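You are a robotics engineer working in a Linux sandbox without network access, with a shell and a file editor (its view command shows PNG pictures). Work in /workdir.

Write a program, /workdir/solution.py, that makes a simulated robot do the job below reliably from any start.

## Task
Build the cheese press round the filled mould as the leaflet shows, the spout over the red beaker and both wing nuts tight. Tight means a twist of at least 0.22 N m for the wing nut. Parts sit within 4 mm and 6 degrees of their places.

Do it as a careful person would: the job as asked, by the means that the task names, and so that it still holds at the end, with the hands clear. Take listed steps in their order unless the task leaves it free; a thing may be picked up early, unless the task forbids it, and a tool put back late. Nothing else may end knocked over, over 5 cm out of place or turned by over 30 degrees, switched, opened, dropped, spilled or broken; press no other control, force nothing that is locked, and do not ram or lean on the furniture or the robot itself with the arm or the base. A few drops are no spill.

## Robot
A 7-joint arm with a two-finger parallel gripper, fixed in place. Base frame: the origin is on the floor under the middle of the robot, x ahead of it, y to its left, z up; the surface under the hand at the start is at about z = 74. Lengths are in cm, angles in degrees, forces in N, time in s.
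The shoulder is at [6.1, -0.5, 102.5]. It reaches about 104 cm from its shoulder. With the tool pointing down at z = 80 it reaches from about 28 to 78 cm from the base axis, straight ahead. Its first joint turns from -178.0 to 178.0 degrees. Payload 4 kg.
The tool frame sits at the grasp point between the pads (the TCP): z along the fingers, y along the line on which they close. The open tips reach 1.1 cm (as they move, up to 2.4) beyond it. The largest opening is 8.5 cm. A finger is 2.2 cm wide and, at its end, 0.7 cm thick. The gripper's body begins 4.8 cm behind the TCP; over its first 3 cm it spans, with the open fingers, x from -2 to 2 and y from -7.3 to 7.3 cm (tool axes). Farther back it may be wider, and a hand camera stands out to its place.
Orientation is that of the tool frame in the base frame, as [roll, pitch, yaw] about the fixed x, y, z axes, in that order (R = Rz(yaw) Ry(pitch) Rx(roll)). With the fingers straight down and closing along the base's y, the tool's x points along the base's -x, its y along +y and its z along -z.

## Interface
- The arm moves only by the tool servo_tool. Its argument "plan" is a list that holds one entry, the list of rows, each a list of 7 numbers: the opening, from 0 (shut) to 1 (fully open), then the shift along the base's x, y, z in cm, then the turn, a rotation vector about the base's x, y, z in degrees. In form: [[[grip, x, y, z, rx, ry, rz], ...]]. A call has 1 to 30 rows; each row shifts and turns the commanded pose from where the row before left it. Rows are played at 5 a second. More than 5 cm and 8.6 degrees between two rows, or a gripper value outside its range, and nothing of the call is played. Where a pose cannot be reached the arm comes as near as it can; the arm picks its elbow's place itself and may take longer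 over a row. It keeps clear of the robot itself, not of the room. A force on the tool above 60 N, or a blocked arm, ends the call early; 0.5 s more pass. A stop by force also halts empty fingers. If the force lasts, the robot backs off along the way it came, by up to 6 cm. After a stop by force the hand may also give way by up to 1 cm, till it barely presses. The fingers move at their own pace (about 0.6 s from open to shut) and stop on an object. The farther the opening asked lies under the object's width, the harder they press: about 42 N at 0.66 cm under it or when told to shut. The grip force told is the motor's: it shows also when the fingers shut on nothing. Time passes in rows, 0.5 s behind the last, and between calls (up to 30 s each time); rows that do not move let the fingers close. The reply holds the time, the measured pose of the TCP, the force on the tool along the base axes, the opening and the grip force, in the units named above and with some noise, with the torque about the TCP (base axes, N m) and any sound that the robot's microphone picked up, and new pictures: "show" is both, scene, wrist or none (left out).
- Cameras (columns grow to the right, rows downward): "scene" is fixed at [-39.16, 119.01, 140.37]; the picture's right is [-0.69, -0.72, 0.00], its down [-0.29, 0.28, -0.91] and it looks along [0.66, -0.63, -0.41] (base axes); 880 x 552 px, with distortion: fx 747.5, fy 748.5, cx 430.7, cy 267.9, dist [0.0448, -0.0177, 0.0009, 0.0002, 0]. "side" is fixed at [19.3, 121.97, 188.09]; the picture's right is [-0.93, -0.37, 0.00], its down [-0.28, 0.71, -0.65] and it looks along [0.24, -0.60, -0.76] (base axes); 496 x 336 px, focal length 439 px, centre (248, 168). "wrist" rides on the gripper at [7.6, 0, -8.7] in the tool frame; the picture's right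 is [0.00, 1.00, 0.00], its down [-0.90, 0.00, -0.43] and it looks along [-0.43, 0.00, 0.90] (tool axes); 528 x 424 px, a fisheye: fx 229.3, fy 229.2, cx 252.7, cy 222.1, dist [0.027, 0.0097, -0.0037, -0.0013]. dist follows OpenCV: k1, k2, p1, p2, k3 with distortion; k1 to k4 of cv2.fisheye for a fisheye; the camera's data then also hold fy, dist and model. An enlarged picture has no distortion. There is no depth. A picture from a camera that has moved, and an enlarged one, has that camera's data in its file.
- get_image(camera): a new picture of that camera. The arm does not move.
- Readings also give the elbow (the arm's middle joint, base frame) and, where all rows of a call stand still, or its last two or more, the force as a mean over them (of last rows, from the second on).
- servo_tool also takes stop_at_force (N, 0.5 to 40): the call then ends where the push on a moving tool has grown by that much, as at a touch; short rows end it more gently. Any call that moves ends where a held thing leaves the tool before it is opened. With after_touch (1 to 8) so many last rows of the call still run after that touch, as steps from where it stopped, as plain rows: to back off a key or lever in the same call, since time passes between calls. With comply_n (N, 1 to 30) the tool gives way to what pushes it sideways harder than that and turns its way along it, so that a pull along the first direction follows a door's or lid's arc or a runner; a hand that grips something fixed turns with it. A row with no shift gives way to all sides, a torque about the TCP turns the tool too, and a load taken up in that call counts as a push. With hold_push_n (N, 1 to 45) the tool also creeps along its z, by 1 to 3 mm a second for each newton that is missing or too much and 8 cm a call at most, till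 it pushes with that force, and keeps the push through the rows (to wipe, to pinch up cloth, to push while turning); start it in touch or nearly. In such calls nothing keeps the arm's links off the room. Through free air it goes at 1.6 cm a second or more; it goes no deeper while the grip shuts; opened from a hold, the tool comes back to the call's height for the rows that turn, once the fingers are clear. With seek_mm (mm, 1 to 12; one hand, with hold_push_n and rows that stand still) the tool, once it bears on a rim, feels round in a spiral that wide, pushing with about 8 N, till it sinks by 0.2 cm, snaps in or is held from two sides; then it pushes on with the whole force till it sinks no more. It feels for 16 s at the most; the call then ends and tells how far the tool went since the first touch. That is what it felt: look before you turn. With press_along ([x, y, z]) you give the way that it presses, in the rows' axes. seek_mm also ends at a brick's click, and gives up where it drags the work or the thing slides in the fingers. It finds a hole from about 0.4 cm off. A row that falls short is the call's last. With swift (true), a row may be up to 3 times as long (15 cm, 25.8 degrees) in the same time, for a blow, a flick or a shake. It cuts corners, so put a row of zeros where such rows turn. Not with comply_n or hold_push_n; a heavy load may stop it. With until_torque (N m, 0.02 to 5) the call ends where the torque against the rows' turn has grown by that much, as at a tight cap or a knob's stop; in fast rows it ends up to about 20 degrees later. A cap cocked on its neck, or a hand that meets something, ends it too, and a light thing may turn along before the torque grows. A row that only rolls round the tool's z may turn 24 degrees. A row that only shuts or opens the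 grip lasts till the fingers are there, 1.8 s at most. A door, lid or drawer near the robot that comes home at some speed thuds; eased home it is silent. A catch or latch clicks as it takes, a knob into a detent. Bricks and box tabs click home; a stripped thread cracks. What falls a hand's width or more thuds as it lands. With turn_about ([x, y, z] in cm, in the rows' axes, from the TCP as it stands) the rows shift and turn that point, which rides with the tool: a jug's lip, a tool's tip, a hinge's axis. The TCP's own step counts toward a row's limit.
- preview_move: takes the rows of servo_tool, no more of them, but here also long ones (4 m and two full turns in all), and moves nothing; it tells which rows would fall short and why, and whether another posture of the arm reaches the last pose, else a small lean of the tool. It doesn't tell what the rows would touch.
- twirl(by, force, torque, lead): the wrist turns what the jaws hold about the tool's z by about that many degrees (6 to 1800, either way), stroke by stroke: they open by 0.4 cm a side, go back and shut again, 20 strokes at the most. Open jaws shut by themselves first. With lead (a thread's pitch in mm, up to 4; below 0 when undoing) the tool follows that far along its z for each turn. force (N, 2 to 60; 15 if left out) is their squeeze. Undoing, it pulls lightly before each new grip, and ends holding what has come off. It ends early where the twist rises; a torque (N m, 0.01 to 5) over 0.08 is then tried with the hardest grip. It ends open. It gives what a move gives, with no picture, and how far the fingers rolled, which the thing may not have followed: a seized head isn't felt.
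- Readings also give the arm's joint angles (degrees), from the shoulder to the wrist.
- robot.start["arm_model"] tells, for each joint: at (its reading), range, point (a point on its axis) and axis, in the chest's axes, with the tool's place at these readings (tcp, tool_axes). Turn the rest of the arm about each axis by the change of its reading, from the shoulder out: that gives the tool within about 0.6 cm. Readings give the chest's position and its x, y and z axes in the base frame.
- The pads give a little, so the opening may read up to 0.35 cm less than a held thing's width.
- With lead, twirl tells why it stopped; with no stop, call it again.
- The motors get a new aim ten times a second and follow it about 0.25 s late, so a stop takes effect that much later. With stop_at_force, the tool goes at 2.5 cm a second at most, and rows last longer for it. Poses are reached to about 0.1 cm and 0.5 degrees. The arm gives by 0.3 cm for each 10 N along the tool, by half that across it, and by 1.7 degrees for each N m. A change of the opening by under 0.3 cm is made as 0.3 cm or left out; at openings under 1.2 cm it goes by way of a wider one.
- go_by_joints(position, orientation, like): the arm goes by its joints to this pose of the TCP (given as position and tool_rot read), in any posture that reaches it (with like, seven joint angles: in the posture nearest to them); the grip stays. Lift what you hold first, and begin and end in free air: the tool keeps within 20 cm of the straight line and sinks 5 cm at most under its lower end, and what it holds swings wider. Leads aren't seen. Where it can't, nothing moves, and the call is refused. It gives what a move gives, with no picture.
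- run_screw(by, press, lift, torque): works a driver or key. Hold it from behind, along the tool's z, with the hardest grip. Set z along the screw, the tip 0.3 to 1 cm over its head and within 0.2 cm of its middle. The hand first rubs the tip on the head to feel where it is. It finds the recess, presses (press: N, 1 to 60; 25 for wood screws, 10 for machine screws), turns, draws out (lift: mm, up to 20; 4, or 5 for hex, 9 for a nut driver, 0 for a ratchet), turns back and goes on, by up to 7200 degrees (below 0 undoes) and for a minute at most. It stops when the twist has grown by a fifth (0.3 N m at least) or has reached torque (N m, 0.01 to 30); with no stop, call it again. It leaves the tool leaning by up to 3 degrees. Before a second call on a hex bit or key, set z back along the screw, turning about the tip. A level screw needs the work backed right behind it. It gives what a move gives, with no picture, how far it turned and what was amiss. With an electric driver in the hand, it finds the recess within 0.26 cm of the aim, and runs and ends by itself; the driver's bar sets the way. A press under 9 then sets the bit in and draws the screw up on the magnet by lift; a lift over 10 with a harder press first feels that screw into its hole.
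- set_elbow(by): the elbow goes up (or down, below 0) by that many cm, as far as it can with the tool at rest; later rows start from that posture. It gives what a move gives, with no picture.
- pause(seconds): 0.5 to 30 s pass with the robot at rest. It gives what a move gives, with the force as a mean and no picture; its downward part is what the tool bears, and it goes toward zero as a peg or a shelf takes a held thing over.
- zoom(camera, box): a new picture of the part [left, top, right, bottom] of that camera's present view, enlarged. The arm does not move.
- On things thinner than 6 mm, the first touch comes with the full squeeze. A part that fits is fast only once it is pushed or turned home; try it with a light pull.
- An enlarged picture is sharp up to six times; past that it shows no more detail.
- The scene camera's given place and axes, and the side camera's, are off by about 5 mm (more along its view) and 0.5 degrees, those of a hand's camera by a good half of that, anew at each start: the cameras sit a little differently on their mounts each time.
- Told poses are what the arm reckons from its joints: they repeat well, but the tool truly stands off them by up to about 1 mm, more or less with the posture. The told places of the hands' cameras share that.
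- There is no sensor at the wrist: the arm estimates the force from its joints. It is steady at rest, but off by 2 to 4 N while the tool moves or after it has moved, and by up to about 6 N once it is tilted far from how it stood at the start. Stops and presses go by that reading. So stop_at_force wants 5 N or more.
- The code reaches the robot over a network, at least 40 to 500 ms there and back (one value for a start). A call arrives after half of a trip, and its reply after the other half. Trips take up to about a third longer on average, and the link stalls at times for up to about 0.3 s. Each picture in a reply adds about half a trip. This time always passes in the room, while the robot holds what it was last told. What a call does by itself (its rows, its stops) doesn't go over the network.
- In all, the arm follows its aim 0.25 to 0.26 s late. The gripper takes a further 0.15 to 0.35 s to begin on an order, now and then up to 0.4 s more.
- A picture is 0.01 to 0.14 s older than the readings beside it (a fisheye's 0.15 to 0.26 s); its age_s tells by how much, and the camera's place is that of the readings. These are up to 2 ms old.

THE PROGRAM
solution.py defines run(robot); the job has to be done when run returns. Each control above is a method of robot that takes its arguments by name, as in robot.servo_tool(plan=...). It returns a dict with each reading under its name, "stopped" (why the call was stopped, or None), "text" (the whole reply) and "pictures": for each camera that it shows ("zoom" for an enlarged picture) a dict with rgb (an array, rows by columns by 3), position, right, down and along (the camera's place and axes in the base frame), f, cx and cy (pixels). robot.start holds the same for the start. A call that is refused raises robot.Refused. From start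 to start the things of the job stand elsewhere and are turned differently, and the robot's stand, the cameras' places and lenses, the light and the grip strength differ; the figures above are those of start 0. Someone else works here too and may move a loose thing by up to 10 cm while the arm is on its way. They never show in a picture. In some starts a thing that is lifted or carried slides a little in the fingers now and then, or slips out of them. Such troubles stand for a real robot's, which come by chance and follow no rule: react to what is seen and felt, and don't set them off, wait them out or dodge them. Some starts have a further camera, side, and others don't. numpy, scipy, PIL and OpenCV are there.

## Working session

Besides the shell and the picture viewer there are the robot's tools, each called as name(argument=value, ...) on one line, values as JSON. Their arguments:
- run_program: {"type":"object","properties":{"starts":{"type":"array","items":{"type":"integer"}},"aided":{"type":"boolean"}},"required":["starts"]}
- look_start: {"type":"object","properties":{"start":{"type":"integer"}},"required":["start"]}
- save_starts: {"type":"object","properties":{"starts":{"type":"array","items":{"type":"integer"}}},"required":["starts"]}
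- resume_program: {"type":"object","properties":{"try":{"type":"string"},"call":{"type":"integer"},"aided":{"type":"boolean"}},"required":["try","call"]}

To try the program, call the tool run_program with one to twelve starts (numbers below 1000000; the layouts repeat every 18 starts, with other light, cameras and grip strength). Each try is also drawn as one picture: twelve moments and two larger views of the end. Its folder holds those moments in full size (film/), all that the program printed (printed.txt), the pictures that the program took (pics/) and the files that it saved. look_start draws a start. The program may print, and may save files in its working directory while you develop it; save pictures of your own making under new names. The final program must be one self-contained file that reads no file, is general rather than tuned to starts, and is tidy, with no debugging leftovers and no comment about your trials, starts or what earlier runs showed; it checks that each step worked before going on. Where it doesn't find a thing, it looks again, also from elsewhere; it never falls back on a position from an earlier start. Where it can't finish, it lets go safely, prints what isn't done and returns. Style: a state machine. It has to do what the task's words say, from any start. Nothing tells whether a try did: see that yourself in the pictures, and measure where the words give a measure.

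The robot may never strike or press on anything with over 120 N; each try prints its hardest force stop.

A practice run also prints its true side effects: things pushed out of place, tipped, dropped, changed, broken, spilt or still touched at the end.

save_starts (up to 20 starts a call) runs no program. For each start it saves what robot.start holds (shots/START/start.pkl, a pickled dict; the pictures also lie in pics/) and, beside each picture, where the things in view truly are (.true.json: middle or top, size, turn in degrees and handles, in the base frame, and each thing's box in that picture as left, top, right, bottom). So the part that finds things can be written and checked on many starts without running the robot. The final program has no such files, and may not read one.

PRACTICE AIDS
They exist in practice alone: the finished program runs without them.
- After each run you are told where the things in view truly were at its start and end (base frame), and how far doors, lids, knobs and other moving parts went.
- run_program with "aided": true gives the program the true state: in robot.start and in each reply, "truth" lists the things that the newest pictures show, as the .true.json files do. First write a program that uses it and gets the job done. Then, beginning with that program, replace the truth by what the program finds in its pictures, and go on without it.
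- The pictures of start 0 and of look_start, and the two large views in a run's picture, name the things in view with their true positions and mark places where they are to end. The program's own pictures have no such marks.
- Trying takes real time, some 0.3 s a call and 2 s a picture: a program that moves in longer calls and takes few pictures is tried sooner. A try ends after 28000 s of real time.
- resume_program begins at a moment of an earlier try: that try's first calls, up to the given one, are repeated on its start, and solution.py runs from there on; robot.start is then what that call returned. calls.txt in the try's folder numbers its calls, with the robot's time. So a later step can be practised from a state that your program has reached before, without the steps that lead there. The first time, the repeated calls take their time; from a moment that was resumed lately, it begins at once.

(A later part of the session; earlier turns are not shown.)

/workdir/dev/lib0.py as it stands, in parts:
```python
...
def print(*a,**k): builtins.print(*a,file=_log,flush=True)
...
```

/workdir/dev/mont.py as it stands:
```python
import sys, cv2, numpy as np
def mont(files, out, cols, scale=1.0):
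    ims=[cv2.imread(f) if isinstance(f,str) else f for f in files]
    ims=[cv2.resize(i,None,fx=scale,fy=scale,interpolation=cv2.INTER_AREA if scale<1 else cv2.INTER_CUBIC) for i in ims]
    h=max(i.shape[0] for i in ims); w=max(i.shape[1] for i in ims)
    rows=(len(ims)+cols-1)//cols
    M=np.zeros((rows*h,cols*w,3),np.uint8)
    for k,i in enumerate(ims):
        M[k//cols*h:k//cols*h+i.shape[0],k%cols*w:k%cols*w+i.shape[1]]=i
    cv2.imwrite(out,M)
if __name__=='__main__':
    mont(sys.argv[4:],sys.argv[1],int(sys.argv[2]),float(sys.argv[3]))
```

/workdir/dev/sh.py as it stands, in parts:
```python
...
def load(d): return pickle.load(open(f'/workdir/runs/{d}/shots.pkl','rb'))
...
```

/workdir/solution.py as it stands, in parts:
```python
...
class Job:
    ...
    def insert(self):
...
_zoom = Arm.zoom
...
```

```bash
cd /workdir; cat src/f_sight.py src/g_plan.py src/h_bench.py src/j_job.py
```

```text
# ---------------------------------------------------------------- finding things

LYING = vec(0.5, 0.5, 0.01, 0.01, 0.01, 4)


def match_outline(view, field, kind, pixel, level):
    """The score and pose with which the kind's silhouette fits the field best near the pixel.

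    The field is 1 on the kind's colour, -1 on bare table and 0 elsewhere."""
    middle = view.on_level(pixel, level)
    cell = float(np.clip(kind.radius / 16, 0.12, 0.6))
    slant = norm((middle - view.camera.p)[:2]) / (view.camera.p[2] - level)
    half = int((kind.radius + min(kind.height, 9) * min(slant, 1.5) / 2) / cell) + 5
    slide = int(max(1.5, 0.6 * kind.radius) / cell)
    side = np.arange(-half - slide, half + slide + 1) * cell
    ground = middle + np.dstack([*np.meshgrid(side, side), np.zeros((len(side),) * 2)])
    found = cv2.remap(field, view.project(ground).astype(np.float32), None, cv2.INTER_LINEAR)
    window = ground[slide:-slide, slide:-slide]
    best = (-1.0, None)
    for rest in kind.rests:
        period = kind.period if rest is STANDING else 360
        height = min(np.ptp((rest @ kind.points)[:, 2]), 5)
        spot = view.on_level(pixel, level + height / 2) * [1, 1, 0] + level * UP
        for yaw in np.arange(0, period or 1, 5 if kind.radius > 5 else 10):
            pose = upright(spot, yaw) @ rest
            into = pose.inv()
            inside = kind.hides(into @ view.camera.p, into @ window.reshape(-1, 3)).reshape(window.shape[:2])
            around = (cv2.dilate(inside.astype(np.uint8), np.ones((7, 7))) > 0) & ~inside
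            if inside.any() and around.any():
                template = (inside / inside.sum() - around / around.sum()).astype(np.float32) / 2
                _, score, _, (column, row) = cv2.minMaxLoc(cv2.matchTemplate(found, template, cv2.TM_CCORR))
                if score > best[0]:
                    best = (score, pose.moved(vec(column - slide, row - slide, 0) * cell))
    return best


def sightings(view, kinds, level, known):
    """Things of these kinds that stand on the level and are not among the known ones.

    Gives (merit, thing) for each, the best first; silhouette and edges count 1 each at the most."""
    free = ~view.covered(view.hand + list(known))
    table = view.colours["table"] & free
    found = []
    for colour in sorted({kind.colour for kind in kinds}):
        mask = view.colours[colour] & free
        field = mask.astype(np.float32) - (table & ~mask)
        closed = cv2.morphologyEx(mask.astype(np.uint8), cv2.MORPH_CLOSE, np.ones((5, 5)))
        _, labels, stats, pixels = cv2.connectedComponentsWithStats(closed)
        for label in np.flatnonzero(stats[1:, 4] > 25) + 1:
            if view.rays(pixels[label])[2] > -0.35:
                continue
            area = stats[label, 4] / view.pixels_per_cm(view.on_level(pixels[label], level + 1)) ** 2
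            rivals = [kind for kind in kinds if kind.colour == colour and 0.3 < area / kind.area < 4.5]
            border = cv2.dilate((labels == label).astype(np.uint8), np.ones((9, 9))) > (labels == label)
            for kind in rivals if table[border].mean() > 0.2 else ():
                score, pose = match_outline(view, field, kind, pixels[label], level)
                if score > 0.48:
                    pose, support = fit_pose([view], kind, pose, LYING, known, reaches=(0.5, 0.25, 0.12, 0.07))
                    found.append((score + support, Thing(kind, pose)))
    return sorted(found, key=lambda sighting: -sighting[0])


# ---------------------------------------------------------------- planning

NO_SPHERES = np.zeros((0, 4))


class Transfer:
    """One carry: the hold, the part's poses at both ends, and how far the hand rises over each."""

    def __init__(self, cost, hold, source, target, lift, entry):
        self.cost, self.hold, self.source, self.target, self.lift, self.entry = cost, hold, source, target, lift, entry


class Planner:
    """Finds holds and routes that the arm can reach and that touch none of the obstacles."""

    def __init__(self, arm, level, obstacles):
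        self.arm, self.level, self.obstacles = arm, level, obstacles

    def gaps(self, centres, radii):
        """How far each sphere is from the table and the obstacles; exact up to 4 cm."""
        radii = np.broadcast_to(radii, centres.shape[:-1])
        gaps = centres[..., 2] - self.level - radii
        low, high = (centres - radii[..., None]).min((0, 1)) - 4, (centres + radii[..., None]).max((0, 1)) + 4
        for thing in self.obstacles:
            first, last = thing.kind.bounds
            middle, half = thing.pose @ ((first + last) / 2), abs(thing.pose.R) @ (last - first) / 2
            if np.all(middle + half > low) and np.all(middle - half < high):
                near = (abs(centres - middle) - half).max(-1) < radii + 4
                gaps[near] = np.minimum(gaps[near], thing.distance(centres[near]) - radii[near])
        return gaps

    def clearance(self, points, axes, spheres):
        """For each tool pose, the least gap of the forearm and of the spheres that ride with the tool."""
        wrist, elbow, _ = self.arm.posture(points, axes)
        forearm = wrist[:, None] + vec(0.25, 0.5, 0.75)[:, None] * (elbow - wrist)[:, None]
        centres = np.hstack([points[:, None] + spheres[:, :3] @ axes.transpose(0, 2, 1), forearm])
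        return self.gaps(centres, np.r_[spheres[:, 3], 6.5, 7.5, 8.5]).min(1)

    def is_free(self, pose, spheres, margin):
        return self.arm.slack_at(pose) > 0 and self.clearance(pose.p[None], pose.R[None], spheres)[0] > margin

    # holds

    def rate(self, poses, hold, rise):
        """The cost of each of the part's poses for this hold, with the hand coming from rise above it."""
        tools = [pose @ hold.tool for pose in poses]
        points, axes = np.array([tool.p for tool in tools]), np.array([tool.R for tool in tools])
        slack = np.minimum(self.arm.slack(points, axes), self.arm.slack(points + rise * UP, axes))
        costs = np.full(len(poses), np.inf)
        rows = np.flatnonzero((slack > 0) & (axes[:, 2, 2] < -0.3))
        if len(rows):
            heights = np.r_[0, np.linspace(1, rise, 2 + int(rise / 2))]
            column = (points[rows, None] + heights[:, None] * UP).reshape(-1, 3)
            gaps = self.clearance(column, np.repeat(axes[rows], len(heights), 0), hand_spheres(hold.opening))
            gaps = gaps.reshape(len(rows), -1)
            roll = self.arm.posture(points[rows], axes[rows])[2][:, 6]
            cost = 5 * np.maximum(0, 1.1 - gaps[:, 1:].min(1)) + 0.4 * np.maximum(0, 3 - slack[rows]) + (roll / 130) ** 2
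            costs[rows] = np.where(gaps.min(1) > 0.05, cost, np.inf)
        return costs

    @staticmethod
    def rise(kind, pose, hold, least):
        """How far the hand has to rise from the hold till the fingers are over the part."""
        tips = (pose @ hold.tool @ hand_spheres(hold.opening)[:, :3])[:, 2].min()
        return max(least, (pose @ kind.points)[:, 2].max() - tips + 1.6)

    def ends(self, kind, poses, holds, least):
        """For each hold that works at one of the poses: its cost, that pose and the hand's rise."""
        found = {}
        for hold in holds:
            rise = self.rise(kind, poses[0], hold, least)
            costs = self.rate(poses, hold, rise)
            if np.isfinite(costs.min()):
                found[hold] = (costs.min(), poses[costs.argmin()], rise)
        return found

    @staticmethod
    def join(starts, finishes):
        transfers = [Transfer(hold.cost + cost + finishes[hold][0], hold, pose, finishes[hold][1], lift, finishes[hold][2])
                     for hold, (cost, pose, lift) in starts.items() if hold in finishes]
        return min(transfers, key=lambda transfer: transfer.cost, default=None)

    # routes

    def route(self, start, goal, spheres):
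        """Poses by way of which the tool gets from the start to the goal, the goal included."""
        arm = self.arm
        nodes = [start, goal]
        for end in (start, goal):
            out, left = toward(arm.bearing(end.p)), toward(arm.bearing(end.p) + 90)
            nodes += [end.moved(a * out + b * left + c * UP) for c in (0, 5, 11, 19)
                      for a, b in ((0, 0), (-8, 0), (-17, 0), (8, 0), (-4, 11), (-4, -11)) if a or b or c]
        for bearing in np.linspace(arm.bearing(start.p), arm.bearing(goal.p), 3):
            for axes in arm.between(start, goal, 1e3, 70)[1]:
                nodes += [Pose(arm.shoulder * [1, 1, 0] + radius * toward(bearing) + (self.level + height) * UP, axes)
                          for radius, height in ((38, 22), (50, 22), (40, 33), (55, 33))]
        points, axes = np.array([node.p for node in nodes]), np.array([node.R for node in nodes])
        room, slack = self.clearance(points, axes, spheres), arm.slack(points, axes)
        for wanted in (3.0, 1.0):
            keep = np.r_[0, 1, 2 + np.flatnonzero((room[2:] > min(wanted, max(room[:2].min(), 1.0))) & (slack[2:] > 0.5))]
            turns = np.einsum("aij,bij->ab", axes[keep], axes[keep])
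            lengths = 6 + np.hypot(np.linalg.norm(points[keep, None] - points[keep], axis=2),
                                   np.degrees(np.arccos(np.clip((turns - 1) / 2, -1, 1))) / 2.5)
            checked = set()
            for _ in range(250):
                total, before = dijkstra(lengths, indices=0, return_predecessors=True)
                if not np.isfinite(total[1]):
                    break
                way = [1]
                while way[0]:
                    way.insert(0, before[way[0]])
                for a, b in zip(way, way[1:]):
                    if (a, b) not in checked:
                        leg = arm.between(nodes[keep[a]], nodes[keep[b]], 1.5, 6, None if a else arm.joints[6])
                        away = np.linalg.norm(leg[0][:, None] - points[:2], axis=2)
                        allowed = np.minimum(room[:2] - 0.15, 0.7 * room[:2]) + 0.15 * wanted * np.maximum(0, away - 6)
                        needed = np.minimum(wanted, allowed.min(1))
                        if (np.any(arm.slack(*leg)[1:] < min(0, slack[0]))
                                or np.any(self.clearance(*leg, spheres) < needed)):
                            lengths[a, b] = 0
                            break
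                        checked.add((a, b))
                else:
                    return [nodes[keep[index]] for index in way[1:]]
        raise Setback("found no free way for the arm")


# ---------------------------------------------------------------- the bench

TABLE_LEVEL = 74.0
LOOSE_KINDS = [BEAKER, PAN, PLATE, MOULD, FOLLOWER, PUSHER, PRESSURE_BAR, TOP_BAR, HOLDER] + 2 * [CUP, SPRING, WASHER, NUT]
CELLS = np.dstack(np.meshgrid(np.arange(10.0, 135), np.arange(-75.0, 115)))


class Bench:
    """What stands where on the table, as far as the hand's camera has shown it."""

    def __init__(self, arm):
        self.arm, self.level = arm, TABLE_LEVEL
        self.press, self.loose, self.leaflet = None, [], []
        self.missing = [BASE] + LOOSE_KINDS
        self.bare, self.seen = (np.zeros(CELLS.shape[:2], bool) for _ in range(2))

    def things(self, *without):
        return [thing for thing in [self.press] + self.loose if thing and thing not in without]

    def planner(self, *without):
        return Planner(self.arm, self.level, self.things(*without) + self.leaflet)

    def fitted(self, kind):
        return [thing for thing in self.press.kind.solids if thing.kind is kind]

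    def attach(self, thing):
        self.loose.remove(thing)
        part = Thing(thing.kind, self.press.pose.inv() @ thing.pose)
        self.press.kind = Shape(self.press.kind.solids + [part])
        return part

    def close_up(self, points):
        """A picture of these points, wide enough to show what is round them."""
        return self.arm.look_at(points, max(1.5, 6 - np.ptp(points, axis=0).max() / 2))

    # the survey

    def station(self, bearing, radius):
        """A pose high over the table from which the camera looks straight down."""
        return Pose(self.arm.shoulder * [1, 1, 0] + radius * toward(bearing) + (self.level + 35) * UP,
                    hand_axes(bearing, 25))

    def scan(self):
        """Looks over the table under the camera, tile by tile, for the things still missing."""
        camera = (self.arm.tool @ self.arm.mount).p
        ground = upright((*camera[:2], self.level), self.arm.bearing(camera))
        for x, y in ((-7, -16), (-7, 16), (28, -18), (28, 18)):
            view = self.arm.look_at(ground @ (vec(x, y, 0) + lattice(21, 21, 0, step=21)), 0)
            self.map_table(view)
            self.collect(view)

    def map_table(self, view):
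        points = np.dstack([CELLS, np.full(self.bare.shape, self.level)])
        shown = view.shows(points.reshape(-1, 3)).reshape(self.bare.shape)
        self.seen |= shown
        self.bare |= shown & (sample(view.colours["table"].astype(np.float32), view.project(points)) > 0.9)

    def collect(self, view):
        """Takes a closer look at whatever in the view might be one of the missing things."""
        tried = []
        for merit, guess in sightings(view, set(self.missing), self.level, self.things()):
            middle = guess.points.mean(0)
            if (merit < 0.95 or not self.missing or any(norm(middle - other) < 2 for other in tried)
                    or any(thing.distance(middle) < 0.3 for thing in self.things())):
                continue
            tried.append(middle)
            points = guess.points[guess.points[:, 2] < self.level + 8]
            close = self.close_up(np.vstack([points, 2 * guess.pose.p - points]) if guess.kind is PAN else points)
            for merit, thing in sightings(close, set(self.missing), self.level, self.things()):
                if merit > 1.25 and norm(thing.points.mean(0) - middle) < 1.5 + 0.4 * guess.kind.radius:
                    self.add(thing, close)
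                    break

    def add(self, thing, view):
        self.missing.remove(thing.kind)
        if thing.kind in (PAN, PLATE):
            pose = best_turn(view, thing.kind, thing.pose, range(0, thing.kind.period, 2), self.things())
            thing.pose = fit_pose([view], thing.kind, pose, LYING, self.things())[0]
        if thing.kind is BASE:
            pose = fit_pose([view], BASE, thing.pose, vec(0.5, 0.5, 0.5, 0.01, 0.01, 1), reaches=(0.5, 0.3, 0.2, 0.1))[0]
            self.press, self.level = Thing(Shape([Thing(BASE, STANDING)]), pose), pose.p[2]
        else:
            self.loose.append(thing)
        if thing.kind is HOLDER:
            self.loose.append(Thing(GAUGE, thing.pose.moved(0.5 * UP)))

    def outline_table(self):
        """Finds the table's outline and, as an obstacle, the large thing on it that is no part."""
        _, labels, stats, _ = cv2.connectedComponentsWithStats(cv2.erode(self.bare.astype(np.uint8), np.ones((2, 2))))
        hull = cv2.convexHull(np.argwhere(labels == 1 + stats[1:, 4].argmax())[:, ::-1])
        self.top = cv2.fillConvexPoly(np.zeros(self.bare.shape, np.uint8), hull, 1)
        points = np.dstack([CELLS, np.full(self.bare.shape, self.level + 0.5)])
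        unknown = (self.top > 0) & self.seen & ~self.bare
        for thing in self.things():
            unknown &= thing.distance(points) > 3
        count, labels, stats, _ = cv2.connectedComponentsWithStats(
            cv2.morphologyEx(unknown.astype(np.uint8), cv2.MORPH_OPEN, np.ones((5, 5))))
        self.leaflet = []
        for label in range(1, count):
            if stats[label, 4] > 150:
                hull = cv2.convexHull((CELLS[labels == label][:, None] + lattice(1, 1, step=1)).reshape(-1, 2).astype(np.float32))
                corners = cv2.approxPolyDP(hull, 0.7, True)[:, 0]
                self.leaflet.append(Thing(Shape([Prism(corners, 0, 30)]), Pose(self.level * UP)))

    # measuring

    def measure(self, thing, view, spread=LYING, within=1.2):
        """Fits the thing to the view, up to so many cm from where it was. Gives the pose and support."""
        others = self.things(thing)
        pose = best_shift([view], thing.kind, thing.pose, lattice(within, within, 0, step=0.1), 0.07, others)
        return fit_pose([view], thing.kind, pose, spread, others)

    def measure_press(self, view):
        """Updates where the press stands. Gives whether the view showed it."""
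        pose, support = self.measure(self.press, view, vec(0.3, 0.3, 0.06, 0.01, 0.01, 1), 0.6)
        if support > 0.5:
            self.press.pose = pose
        return support > 0.5


# ---------------------------------------------------------------- the job

IN_HAND = vec(0.3, 0.05, 0.3, 1.5, 4, 1.5)
STATIONS = [(12, 46), (-25, 46), (48, 46), (15, 32), (-35, 32), (55, 32), (30, 60), (-10, 62)]


class Job:
    """The state machine. Each state is a method that gives the next state."""

    def __init__(self, robot):
        self.arm = Arm(robot)
        self.bench = Bench(self.arm)
        self.steps = list(STEPS)
        self.part = self.transfer = self.held = None

    def run(self):
        state = self.survey
        while state:
            state = state()

    # helpers

    def spheres(self):
        spheres = hand_spheres(round(self.arm.width, 1))
        if self.held:
            carried = self.part.kind.spheres
            spheres = np.vstack([spheres, np.c_[self.held @ carried[:, :3], carried[:, 3]]])
        return spheres

    def travel(self, goal):
        arm = self.arm
        planner = self.bench.planner(self.held and self.part)
        way = planner.route(arm.aim, goal, self.spheres())
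        arm.go(*way)
        arm.raise_elbow()
        self.follow()

    def follow(self):
        if self.held:
            self.part.pose = self.arm.tool @ self.held

    def measure_held(self):
        """Finds how the part sits in the fingers."""
        self.follow()
        part, arm = self.part, self.arm
        view = self.bench.close_up(part.points)
        shifts = lattice(0.8, 0, 0.8, step=0.08) @ arm.tool.R.T
        pose = best_shift([view], part.kind, part.pose, shifts, 0.06)
        pose, support = fit_pose([view], part.kind, pose, IN_HAND, basis=Pose(arm.tool @ (1.5 * UP), arm.tool.R))
        if support < 0.4:
            raise Setback(f"the {part.kind.name} is not in the fingers as it was")
        self.held = view.hand[0].pose.inv() @ pose
        self.follow()

    def seat(self):
        """Where the part of the present step belongs."""
        step, bench = self.steps[0], self.bench
        place = step.place.copy()
        if step.nest:
            place[:2] = bench.fitted(step.nest)[0].pose.p[:2]
        return bench.press.pose @ Pose(place)

    # states

    def survey(self):
        arm, bench = self.arm, self.bench
        arm.grip(FULL_OPENING)
        arm.go(Pose((*arm.tool.p[:2], max(arm.tool.p[2], bench.level + 33)), arm.tool.R))
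        calibrated = False
        for index, (bearing, radius) in enumerate(STATIONS):
            if index > 2 and not bench.missing:
                break
            arm.go(bench.station(bearing, radius))
            arm.raise_elbow()
            calibrated = calibrated or arm.calibrate()
            bench.scan()
        if bench.missing:
            raise Setback("did not find: " + ", ".join(kind.name for kind in bench.missing))
        bench.outline_table()
        return self.choose

    def choose(self):
        if not self.steps:
            return None
        step, bench = self.steps[0], self.bench
        kind, options = step.kind, []
        for part in (thing for thing in bench.loose if thing.kind is kind):
            planner = bench.planner(part)
            starts = planner.ends(kind, kind.twins(part.pose), kind.holds, 4)
            finishes = planner.ends(kind, kind.twins(self.seat()), starts, step.depth + 1.2)
            options.append((planner.join(starts, finishes), part))
        options = [option for option in options if option[0]]
        if not options:
            raise Setback(f"found no way to carry the {kind.name}")
        self.transfer, self.part = min(options, key=lambda option: option[0].cost)
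        return self.approach

    def approach(self):
        arm, bench, part, transfer = self.arm, self.bench, self.part, self.transfer
        part.pose = transfer.source
        arm.grip(transfer.hold.opening)
        self.travel((part.pose @ transfer.hold.tool).moved(transfer.lift * UP))
        pose, support = bench.measure(part, bench.close_up(part.points))
        if support < 0.5:
            raise Setback(f"the {part.kind.name} is not where it was")
        part.pose = pose
        return self.grasp

    def grasp(self):
        arm, part, transfer = self.arm, self.part, self.transfer
        hold = transfer.hold
        grasp = part.pose @ hold.tool
        arm.go(grasp.moved(transfer.lift * UP))
        if arm.feel(grasp, 9, 0.5, enough=0.2) > 0.25:
            raise Setback(f"the fingers met something over the {part.kind.name}")
        arm.grip(hold.width - 1.0)
        if abs(arm.width - hold.width) > 0.4 or arm.width < 0.15:
            raise Setback(f"the fingers missed the {part.kind.name}")
        self.held = arm.tool.inv() @ part.pose
        arm.go(arm.aim.moved(transfer.lift * UP), step=1.2)
        self.measure_held()
        return self.carry

    def carry(self):
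        transfer = self.transfer
        self.travel((transfer.target @ self.held.inv()).moved(transfer.entry * UP))
        return self.insert

    def insert(self):
        arm, bench, step = self.arm, self.bench, self.steps[0]
        for _ in range(4):
            self.measure_held()
            if not bench.measure_press(bench.close_up(bench.press.points[bench.press.points[:, 2] < bench.level + 15])):
                raise Setback("the press is not where it was")
            target = self.seat() @ upright((0, 0, 0), self.transfer.target.yaw - bench.press.pose.yaw if not step.kind.period
                                           else step.kind.period * round((self.transfer.target.yaw - bench.press.pose.yaw) / step.kind.period))
            goal = target @ self.held.inv()
            arm.go(goal.moved((step.depth + 0.5) * UP), step=0.8)
            arm.go(goal.moved((step.depth + 0.5) * UP))
            short = arm.feel(goal.moved(-0.5 * UP), 6, 0.2, enough=0.7) - 0.5
            self.follow()
            if short < 0.25:
                return self.release
            arm.move(goal.moved((step.depth + 0.5) * UP), step=0.5)
        raise Setback(f"the {step.kind.name} does not go into its place")

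    def release(self):
        arm, bench, part, transfer = self.arm, self.bench, self.part, self.transfer
        arm.grip(transfer.hold.opening)
        self.held = None
        arm.go(arm.aim.moved(transfer.entry * UP), step=1.2)
        view = bench.close_up(part.points)
        part.pose, support = bench.measure(part, view, vec(0.3, 0.3, 0.05, 0.5, 0.5, 3), 0.6)
        bench.attach(part)
        self.steps.pop(0)
        return self.choose


def run(robot):
    Job(robot).run()
```

```bash
cd /workdir; cat dev/dbg.py dev/lib.py dev/show.py dev/t2.py dev/e3.py; ls runs shots
```

```text
# ======================= DEV ONLY =======================
import pickle, time, builtins, traceback
np.set_printoptions(precision=2, suppress=True, linewidth=200)
_log = open('log.txt', 'w')
_shots = []
_clock = [0.0]
def log(*a): builtins.print(f'[{_clock[0]:.0f}]', *[round(float(x), 2) if isinstance(x, (float, np.floating)) else x for x in a], file=_log, flush=True)
_read = Arm.read
def read(self, reply):
    _clock[0] = reply['clock']
    return _read(self, reply)
Arm.read = read
_zoom = Arm.zoom
def zoom(self, box):
    v = _zoom(self, box); v.n = len(_shots)
    who = '/'.join(f.name for f in traceback.extract_stack()[-6:-1] if f.name not in ('look_at', 'run', '<module>', '<listcomp>', '_run_code','_run_module_as_main'))
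    _shots.append(dict(png=cv2.imencode('.jpg', v.rgb, [1, 97, cv2.IMWRITE_JPEG_SAMPLING_FACTOR, cv2.IMWRITE_JPEG_SAMPLING_FACTOR_444])[1], f=v.f, centre=v.centre, cam=(v.camera.p, v.camera.R), tool=(v.hand[0].pose.p, v.hand[0].pose.R), width=self.width, t=_clock[0], who=who, fits=[]))
    return v
Arm.zoom = zoom
def dump(): pickle.dump(_shots, open('shots.pkl', 'wb'))
def say(a, tag=''):
    r = a.reply; log(tag, 'p', a.tool.p, 'rot', r['tool_rot'], 'q', a.joints, 'F', a.force, 'T', a.torque, 'w', a.width, r['finger_force'], r['stopped'] or '')
def scene(a, P, rad=6):
    c = a.robot.start['pictures']['scene']; l = camera_of(c).inv() @ P; u, v = c['f'] * l[:2] / l[2] + [c['cx'], c['cy']]; h = max(46, c['f'] * rad / l[2])
    r = a.robot.zoom(camera='scene', box=[int(max(0, u - h * 1.59)), int(max(0, v - h)), int(min(880, u + h * 1.59)), int(min(552, v + h))])
    p = r['pictures']['zoom']; cam = camera_of(p)
    _shots.append(dict(png=cv2.imencode('.jpg', p['rgb'], [1, 92])[1], f=p['f'], centre=vec(p['cx'], p['cy']) - .5, cam=(cam.p, cam.R), tool=None, width=a.width, t=_clock[0], who='scene', fits=[]))
    log('scene shot', len(_shots) - 1)
_fit = fit_pose
_quiet = [0]
def nm(shape): return getattr(shape, 'name', 'press' if len(shape.solids) and isinstance(shape.solids[0], Thing) else 'shape')
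def fit_pose(views, shape, pose, spread, obstacles=(), *a, **k):
    r = _fit(views, shape, pose, spread, obstacles, *a, **k)
    who = traceback.extract_stack()[-2].name
    for v in views:
        if who != 'sightings' or r[1] > .5:
            E = visible_edges(v, shape, r[0], obstacles); _shots[v.n]['fits'].append((nm(shape), v.project(r[0] @ E[:, :3]).astype(np.float32)))
    if who != 'sightings': log('  fit', traceback.extract_stack()[-3].name, nm(shape), f'#{views[0].n} sup {r[1]:.2f}', r[0].p, f'yaw {r[0].yaw:.1f} lean {r[0].lean:.1f}')
    return r
def _wrap(cls, name, before=None, after=None):
    f = getattr(cls, name)
    def g(self, *a, **k):
        if before: before(self, *a, **k)
        r = f(self, *a, **k)
        if after: after(self, r, *a, **k)
        return r
    g.__name__ = name; setattr(cls, name, g)
_wrap(Bench, 'add', after=lambda s, r, t, v: log('  found', t.kind.name, t.pose.p, f'yaw {t.pose.yaw:.0f} lean {t.pose.lean:.0f} #{v.n}'))
_wrap(Bench, 'outline_table', after=lambda s, r: log('  leaflet', [t.kind.solids[0].corners.round().tolist() for t in s.leaflet]))
_wrap(Arm, 'feel', after=lambda s, r, g, *a, **k: log('  feel short', r, 'off mm', 10 * (s.tool.p - g.p), 'F', s.force))
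_wrap(Arm, 'grip', after=lambda s, r, o: log('  grip', o, s.width, s.reply['finger_force']) if s.reply['finger_force'] > 3 else 0)
def _play(s, r, *a, **k):
    if r and "row's line" not in (s.reply['stopped'] or ''): log('  STOP', s.reply['stopped'], [x for x in s.reply['text'].split('\n') if 'reach' in x], s.joints)
    for x in s.reply['text'].split('\n'):
        if 'sound' in x or 'heard' in x or 'microph' in x: log('  SOUND', x)
_wrap(Arm, 'play', after=_play)
_wrap(Job, 'measure_held', after=lambda s, r: log('    held d', (s.held @ s.transfer.hold.tool).p, rotvec_of((s.held @ s.transfer.hold.tool).R)))
def _tr(s):
    t = s.transfer; log('==', s.part.kind.name, f'cost {t.cost:.1f} tilt {np.degrees(np.arcsin((t.source.R @ t.hold.tool.R)[2, 0])):.0f} az {hand_azimuth(t.source.R @ t.hold.tool.R):.0f}->{hand_azimuth(t.target.R @ t.hold.tool.R):.0f}', t.hold.tool.p)
_wrap(Job, 'approach', before=_tr)
_init = Setback.__init__
def _sb(self, *a): log('SETBACK', *a); _init(self, *a)
Setback.__init__ = _sb
_run = run
def run(robot):
    try: _run(robot)
    except Exception: log(traceback.format_exc()[-900:])
    log('cpu', time.process_time()); dump()
import pickle, sys, json, glob, os
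sys.path.insert(0,'/workdir/dev')
from mont import mont
for _f in sorted(glob.glob('/workdir/src/*.py')): exec(compile(open(_f).read(),_f,'exec'))
np.set_printoptions(precision=2, suppress=True, linewidth=200)
def truth(s):
    T={}
    for f in glob.glob(f'/workdir/shots/{s%18}/pics/*.true.json'):
        for t in json.load(open(f))['things']:
            l=T.setdefault(t['name'],[])
            if not any(u['centre']==t['centre'] for u in l): l.append(t)
    return T
def rundir(r,s=None):
    return glob.glob(f'/workdir/runs/{int(r):03d}_start{s}')[0] if s is not None else f'/workdir/runs/{r}'
def mkview(c):
    v=View(dict(rgb=cv2.imdecode(c['png'],1),f=c['f'],cx=c['centre'][0]+.5,cy=c['centre'][1]+.5),Pose(*c['cam']),[Thing(hand_shape(round(c['width'],1)),Pose(*c['tool']))] if c['tool'] else [])
    v.who,v.t,v.fits,v.width=c['who'],c['t'],c['fits'],c['width']; return v
def shots(r,s=None): return pickle.load(open(rundir(r,s)+'/shots.pkl','rb'))
def views(r,s=None): return [mkview(c) for c in shots(r,s)]
def bgr(v,label=None,k=1):
    im=np.ascontiguousarray(v.rgb[:,:,::-1])
    if k!=1: im=cv2.resize(im,None,fx=k,fy=k,interpolation=cv2.INTER_CUBIC)
    if label is not None: cv2.putText(im,str(label),(4,16),0,0.55,(0,255,255),1)
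    return im
def draw(im,v,E,col=(0,0,255),k=1,vis=True):
    P=E[:,:3]
    if vis: P=P[v.shows(P)]
    for u in (v.project(P)+.5)*k-.5: cv2.circle(im,tuple(np.round(u*16).astype(int)),12,col,-1,cv2.LINE_AA,4)
    return im
def ortho(v,pose,half,n=500):
    a=(np.arange(n)+.5)/n*2*half-half; X,Y=np.meshgrid(a,-a)
    P=pose@np.stack([X,Y,0*X],-1)
    return cv2.remap(np.ascontiguousarray(v.rgb[:,:,::-1]),v.project(P).astype(np.float32),None,cv2.INTER_CUBIC)
def grid(im,half,st=.5):
    n=im.shape[0]
    for k in np.arange(-half,half+.01,st):
        u=int((k+half)/2/half*n); col=(0,0,255) if abs(k)<1e-6 else (90,90,90)
        for t in range(0,n,5): im[t,min(u,n-1)]=col; im[min(u,n-1),t]=col
    return im
KMAP={'cheese press base':(BASE,3.75,0),'whey beaker':(BEAKER,0,0),'whey pan':(PAN,1.7,0),'draining plate':(PLATE,0,0),'filled cheese mould':(MOULD,0,0),'cheese follower':(FOLLOWER,0,0),'pusher block':(PUSHER,0,0),'pressure bar':(PRESSURE_BAR,0,0),'top bar':(TOP_BAR,0,0),'gauge rod':(GAUGE,0,.5),'spring cup':(CUP,0,0),'press spring':(SPRING,0,0),'thick washer':(WASHER,0,0)}
def true_things(s):
    out=[]
    for n,l in truth(s).items():
        if n in KMAP:
            k,dy,dz=KMAP[n]
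            for t in l:
                out.append((k,upright([*t['centre'][:2],74],t['yaw'])@Pose([0,dy,dz])))
                if k is GAUGE: out.append((HOLDER,upright([*t['centre'][:2],74],0)))
    return out
exec(open('/workdir/dev/lib.py').read())
# usage: show.py run cols scale start:i,j,k ...
r=sys.argv[1]; ims=[]; raw=os.environ.get('RAW')
for a in sys.argv[4:]:
    s,I=a.split(':'); S=shots(r,s)
    for i in I.split(','):
        for j in (range(int(i.split('..')[0]),int(i.split('..')[1])+1) if '..' in i else [int(i)]):
            v=mkview(S[j]); im=bgr(v,f'{s}:{j}')
            for n,(name,px) in enumerate([] if raw else v.fits):
                for u in px: cv2.circle(im,tuple(np.round(u*16).astype(int)),13,[(0,0,255),(255,0,255),(255,0,0),(0,200,0)][n%4],-1,cv2.LINE_AA,4)
            ims.append(im if im.shape[1]<=528 else cv2.resize(im,None,fx=528/im.shape[0],fy=528/im.shape[0])[:,int((im.shape[1]*528/im.shape[0]-528)/2):][:,:528])
mont(ims,'/workdir/v/a.png',int(sys.argv[2]),float(sys.argv[3]))
exec(open('/workdir/dev/lib.py').read())
import time
class R: pass
Z={'beaker':(0.8,4),'pan':(4.22,2.5),'draining plate':(4.47,3.5),'mould':(5.22,4.5),'follower':(9.47,3.8),'pusher':(13.07-2.4,4),'pressure bar':(14.07,0),'spring cup':(15.87,0),'spring':(16.17,0),'top bar':(19.77,0),'washer':(21.37,0),'wing nut':(22.9,0),'gauge rod':(14.07,8)}
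Z['pusher']=(13.07,2)
for s in map(int,sys.argv[1:]):
    r=R(); r.start=pickle.load(open(f'/workdir/shots/{s}/start.pkl','rb')); arm=Arm(r)
    TT=[Thing(k,p) for k,p in true_things(s)]; B=[t for t in TT if t.kind is BASE][0].pose
    out=[];t0=time.time();done=set()
    for k,x in ((BEAKER,0),(PAN,0),(PLATE,0),(MOULD,0),(FOLLOWER,0),(PUSHER,0),(PRESSURE_BAR,0),(CUP,-10),(CUP,10),(SPRING,-10),(SPRING,10),(TOP_BAR,0),(WASHER,-10),(WASHER,10),(GAUGE,0)):
        c=[t for t in TT if t.kind is k and t not in done]
        if not c: continue
        t=c[0]; done.add(t); z,e=Z[k.name]
        if k is PUSHER: z=13.07
        tg=B@Pose([x,-12.1*(k is BEAKER),z]); e=e or ROD_TOP+.7-z
        P=Planner(arm,74.,[u for u in TT if u is not t and not(k is GAUGE and u.kind is HOLDER)])
        a=P.ends(k,k.twins(t.pose),k.holds,4); b=P.ends(k,k.twins(tg),k.holds,e); j=P.join(a,b)
        if j:
            tl=j.hold.tool; tilt=np.degrees(np.arcsin(tl.R[2,0])); sp=np.vstack([hand_spheres(j.hold.width),np.c_[tl.inv()@k.spheres[:,:3],k.spheres[:,3]]])
            arm.joints[6]=wrap(hand_azimuth((j.source@tl).R)-arm.bearing(j.source.p))
            try: n=len(P.route((j.source@tl).moved(j.lift*UP),(j.target@tl).moved(j.entry*UP),sp))
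            except Setback: n='NOROUTE'
            out.append(f'{k.name[:3]}{k.name[-1]} {j.cost:.1f}/{tilt:.0f}/{n}')
        else: out.append(f'{k.name[:3]}{k.name[-1]} X({len(a)},{len(b)})')
        t.pose=tg
    print(s,f'{time.time()-t0:.0f}s',' | '.join(out),flush=True)
def _run(robot):
    j=Job(robot); j.survey(); a,b=j.arm,j.bench; rec=[]; done=set()
    for t in sorted(b.things(),key=lambda t:a.bearing(t.pose.p)):
        k=BASE if t is b.press else t.kind
        if k in done: continue
        done.add(k); c=t.pose@vec(0,0,k.height) if t.pose.lean<5 else t.pose.p+[0,0,1]; br=a.bearing(c)
        L=[(c,az,tl,5) for az,tl in((0,40),(80,22),(-80,22),(0,5),(130,10),(0,58))]
        if k is BASE: L=[(t.pose@vec(x,0,ROD_TOP)+d*toward(br+az),az,tl,3.5) for x in(-10,10) for az,tl,d in((0,36,-2),(55,30,-2),(-55,30,-2))]+[(t.pose@vec(0,y,z),az,tl,5) for y,z,az,tl in((0,8,0,20),(-12,3,0,30),(-12,3,70,10),(0,20,80,10),(0,20,-80,10))]
        for c,az,tl,h in L:
            R=hand_axes(br+az,tl); G=Pose(c+h*UP,R)
            if not b.planner().is_free(G,j.spheres(),.8): continue
            try: j.travel(G)
            except Setback: continue
            P=t.points if not(k is BASE and c[2]>97 ) else c[None]
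            v=b.close_up(P); rec.append((k.name,v.n,t.pose.p,t.pose.R,c))
    pickle.dump(rec,open('rec.pkl','wb'))
runs:
002_start0
003_start0
004_start0
004_start10
004_start7
005_start0
005_start10
005_start12
005_start15
005_start2
005_start7
006_start1
006_start11
006_start15
006_start16
006_start3
006_start6
006_start7
006_start8
007_start10
007_start12
007_start13
008_start10
008_start13
009_start13
009_start4
009_start7

shots:
0
1
10
11
12
13
14
15
16
17
2
3
4
5
6
7
8
9
```

View /workdir/start0/pics/000_scene.png

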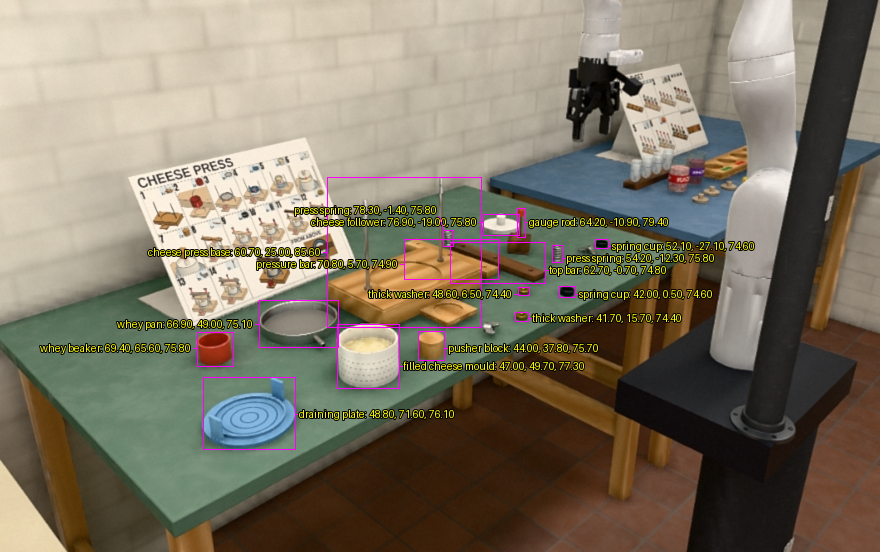

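```bash
cd /workdir; ls -la v | head -80; ls runs/002_start0 runs/002_start0/pics | head -60; python3 - <<'E'
import pickle
for s in (13,):
    r=pickle.load(open(f'runs/009_start{s}/rec.pkl','rb'))
    print([(a[0][:6],a[1]) for a in r])
E
```

```text
total 4736
drwxr-xr-x  2 agent agent    4096 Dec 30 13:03 .
drwxr-xr-x 10 agent agent    4096 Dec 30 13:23 ..
-rw-r--r--  1 agent agent 3033291 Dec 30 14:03 a.png
-rw-r--r--  1 agent agent 1805914 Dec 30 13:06 b.png
runs/002_start0:
calls.txt
film
film.png
pics
printed.txt
solution.py

runs/002_start0/pics:
000_scene.json
000_scene.png
000_side.json
000_side.png
000_wrist.json
000_wrist.png
001_zoom.json
001_zoom.png
002_zoom.json
002_zoom.png
003_zoom.json
003_zoom.png
004_zoom.json
004_zoom.png
005_zoom.json
005_zoom.png
006_zoom.json
006_zoom.png
007_zoom.json
007_zoom.png
008_zoom.json
008_zoom.png
[('wing n', 40), ('wing n', 41), ('wing n', 42), ('washer', 43), ('washer', 44), ('washer', 45), ('washer', 46), ('washer', 47), ('washer', 48), ('spring', 49), ('spring', 50), ('spring', 51), ('spring', 52), ('spring', 53), ('spring', 54), ('follow', 55), ('follow', 56), ('gauge ', 57), ('gauge ', 58), ('gauge ', 59), ('gauge ', 60), ('gauge ', 61), ('gauge ', 62), ('gauge ', 63), ('gauge ', 64), ('gauge ', 65), ('gauge ', 66), ('gauge ', 67), ('gauge ', 68), ('top ba', 69), ('top ba', 70), ('top ba', 71), ('top ba', 72), ('pressu', 73), ('pressu', 74), ('pressu', 75), ('pressu', 76), ('pressu', 77), ('pressu', 78), ('spring', 79), ('spring', 80), ('spring', 81), ('spring', 82), ('base', 83), ('base', 84), ('base', 85), ('base', 86), ('base', 87), ('base', 88), ('base', 89), ('base', 90), ('base', 91), ('base', 92), ('pusher', 93), ('pusher', 94), ('pusher', 95), ('pan', 96)]
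```

```bash
cd /workdir; RAW=1 python3 dev/show.py 9 4 0.7 13:83..88,93,94,55,56,79,80; cp v/a.png v/b.png; python3 - <<'E'
import sys; sys.path.insert(0,'dev')
from mont import mont
import cv2,glob
ims=[cv2.imread(f) for f in sorted(glob.glob('runs/002_start0/pics/00[1-8]_zoom.png'))]
print([i.shape for i in ims])
E
cat dev/mont.py; cat runs/002_start0/solution.py | head -30
```

```text
[(548, 880, 3), (548, 880, 3), (548, 880, 3), (548, 880, 3), (548, 880, 3), (548, 880, 3), (548, 880, 3), (548, 880, 3)]
import sys, cv2, numpy as np
def mont(files, out, cols, scale=1.0):
    ims=[cv2.imread(f) if isinstance(f,str) else f for f in files]
    ims=[cv2.resize(i,None,fx=scale,fy=scale,interpolation=cv2.INTER_AREA if scale<1 else cv2.INTER_CUBIC) for i in ims]
    h=max(i.shape[0] for i in ims); w=max(i.shape[1] for i in ims)
    rows=(len(ims)+cols-1)//cols
    M=np.zeros((rows*h,cols*w,3),np.uint8)
    for k,i in enumerate(ims):
        M[k//cols*h:k//cols*h+i.shape[0],k%cols*w:k%cols*w+i.shape[1]]=i
    cv2.imwrite(out,M)
if __name__=='__main__':
    mont(sys.argv[4:],sys.argv[1],int(sys.argv[2]),float(sys.argv[3]))
def run(robot):
    s=robot.start
    print({k:v for k,v in s.items() if k!='pictures'})
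    r=robot.zoom(camera='scene', box=[120,130,370,320])
    print(r['text'])
    for b in ([120,130,250,230],[230,130,360,230],[150,215,280,320],[250,200,380,300],[320,170,490,330],[440,190,620,340],[190,290,400,460]):
        r=robot.zoom(camera='scene', box=b)
```

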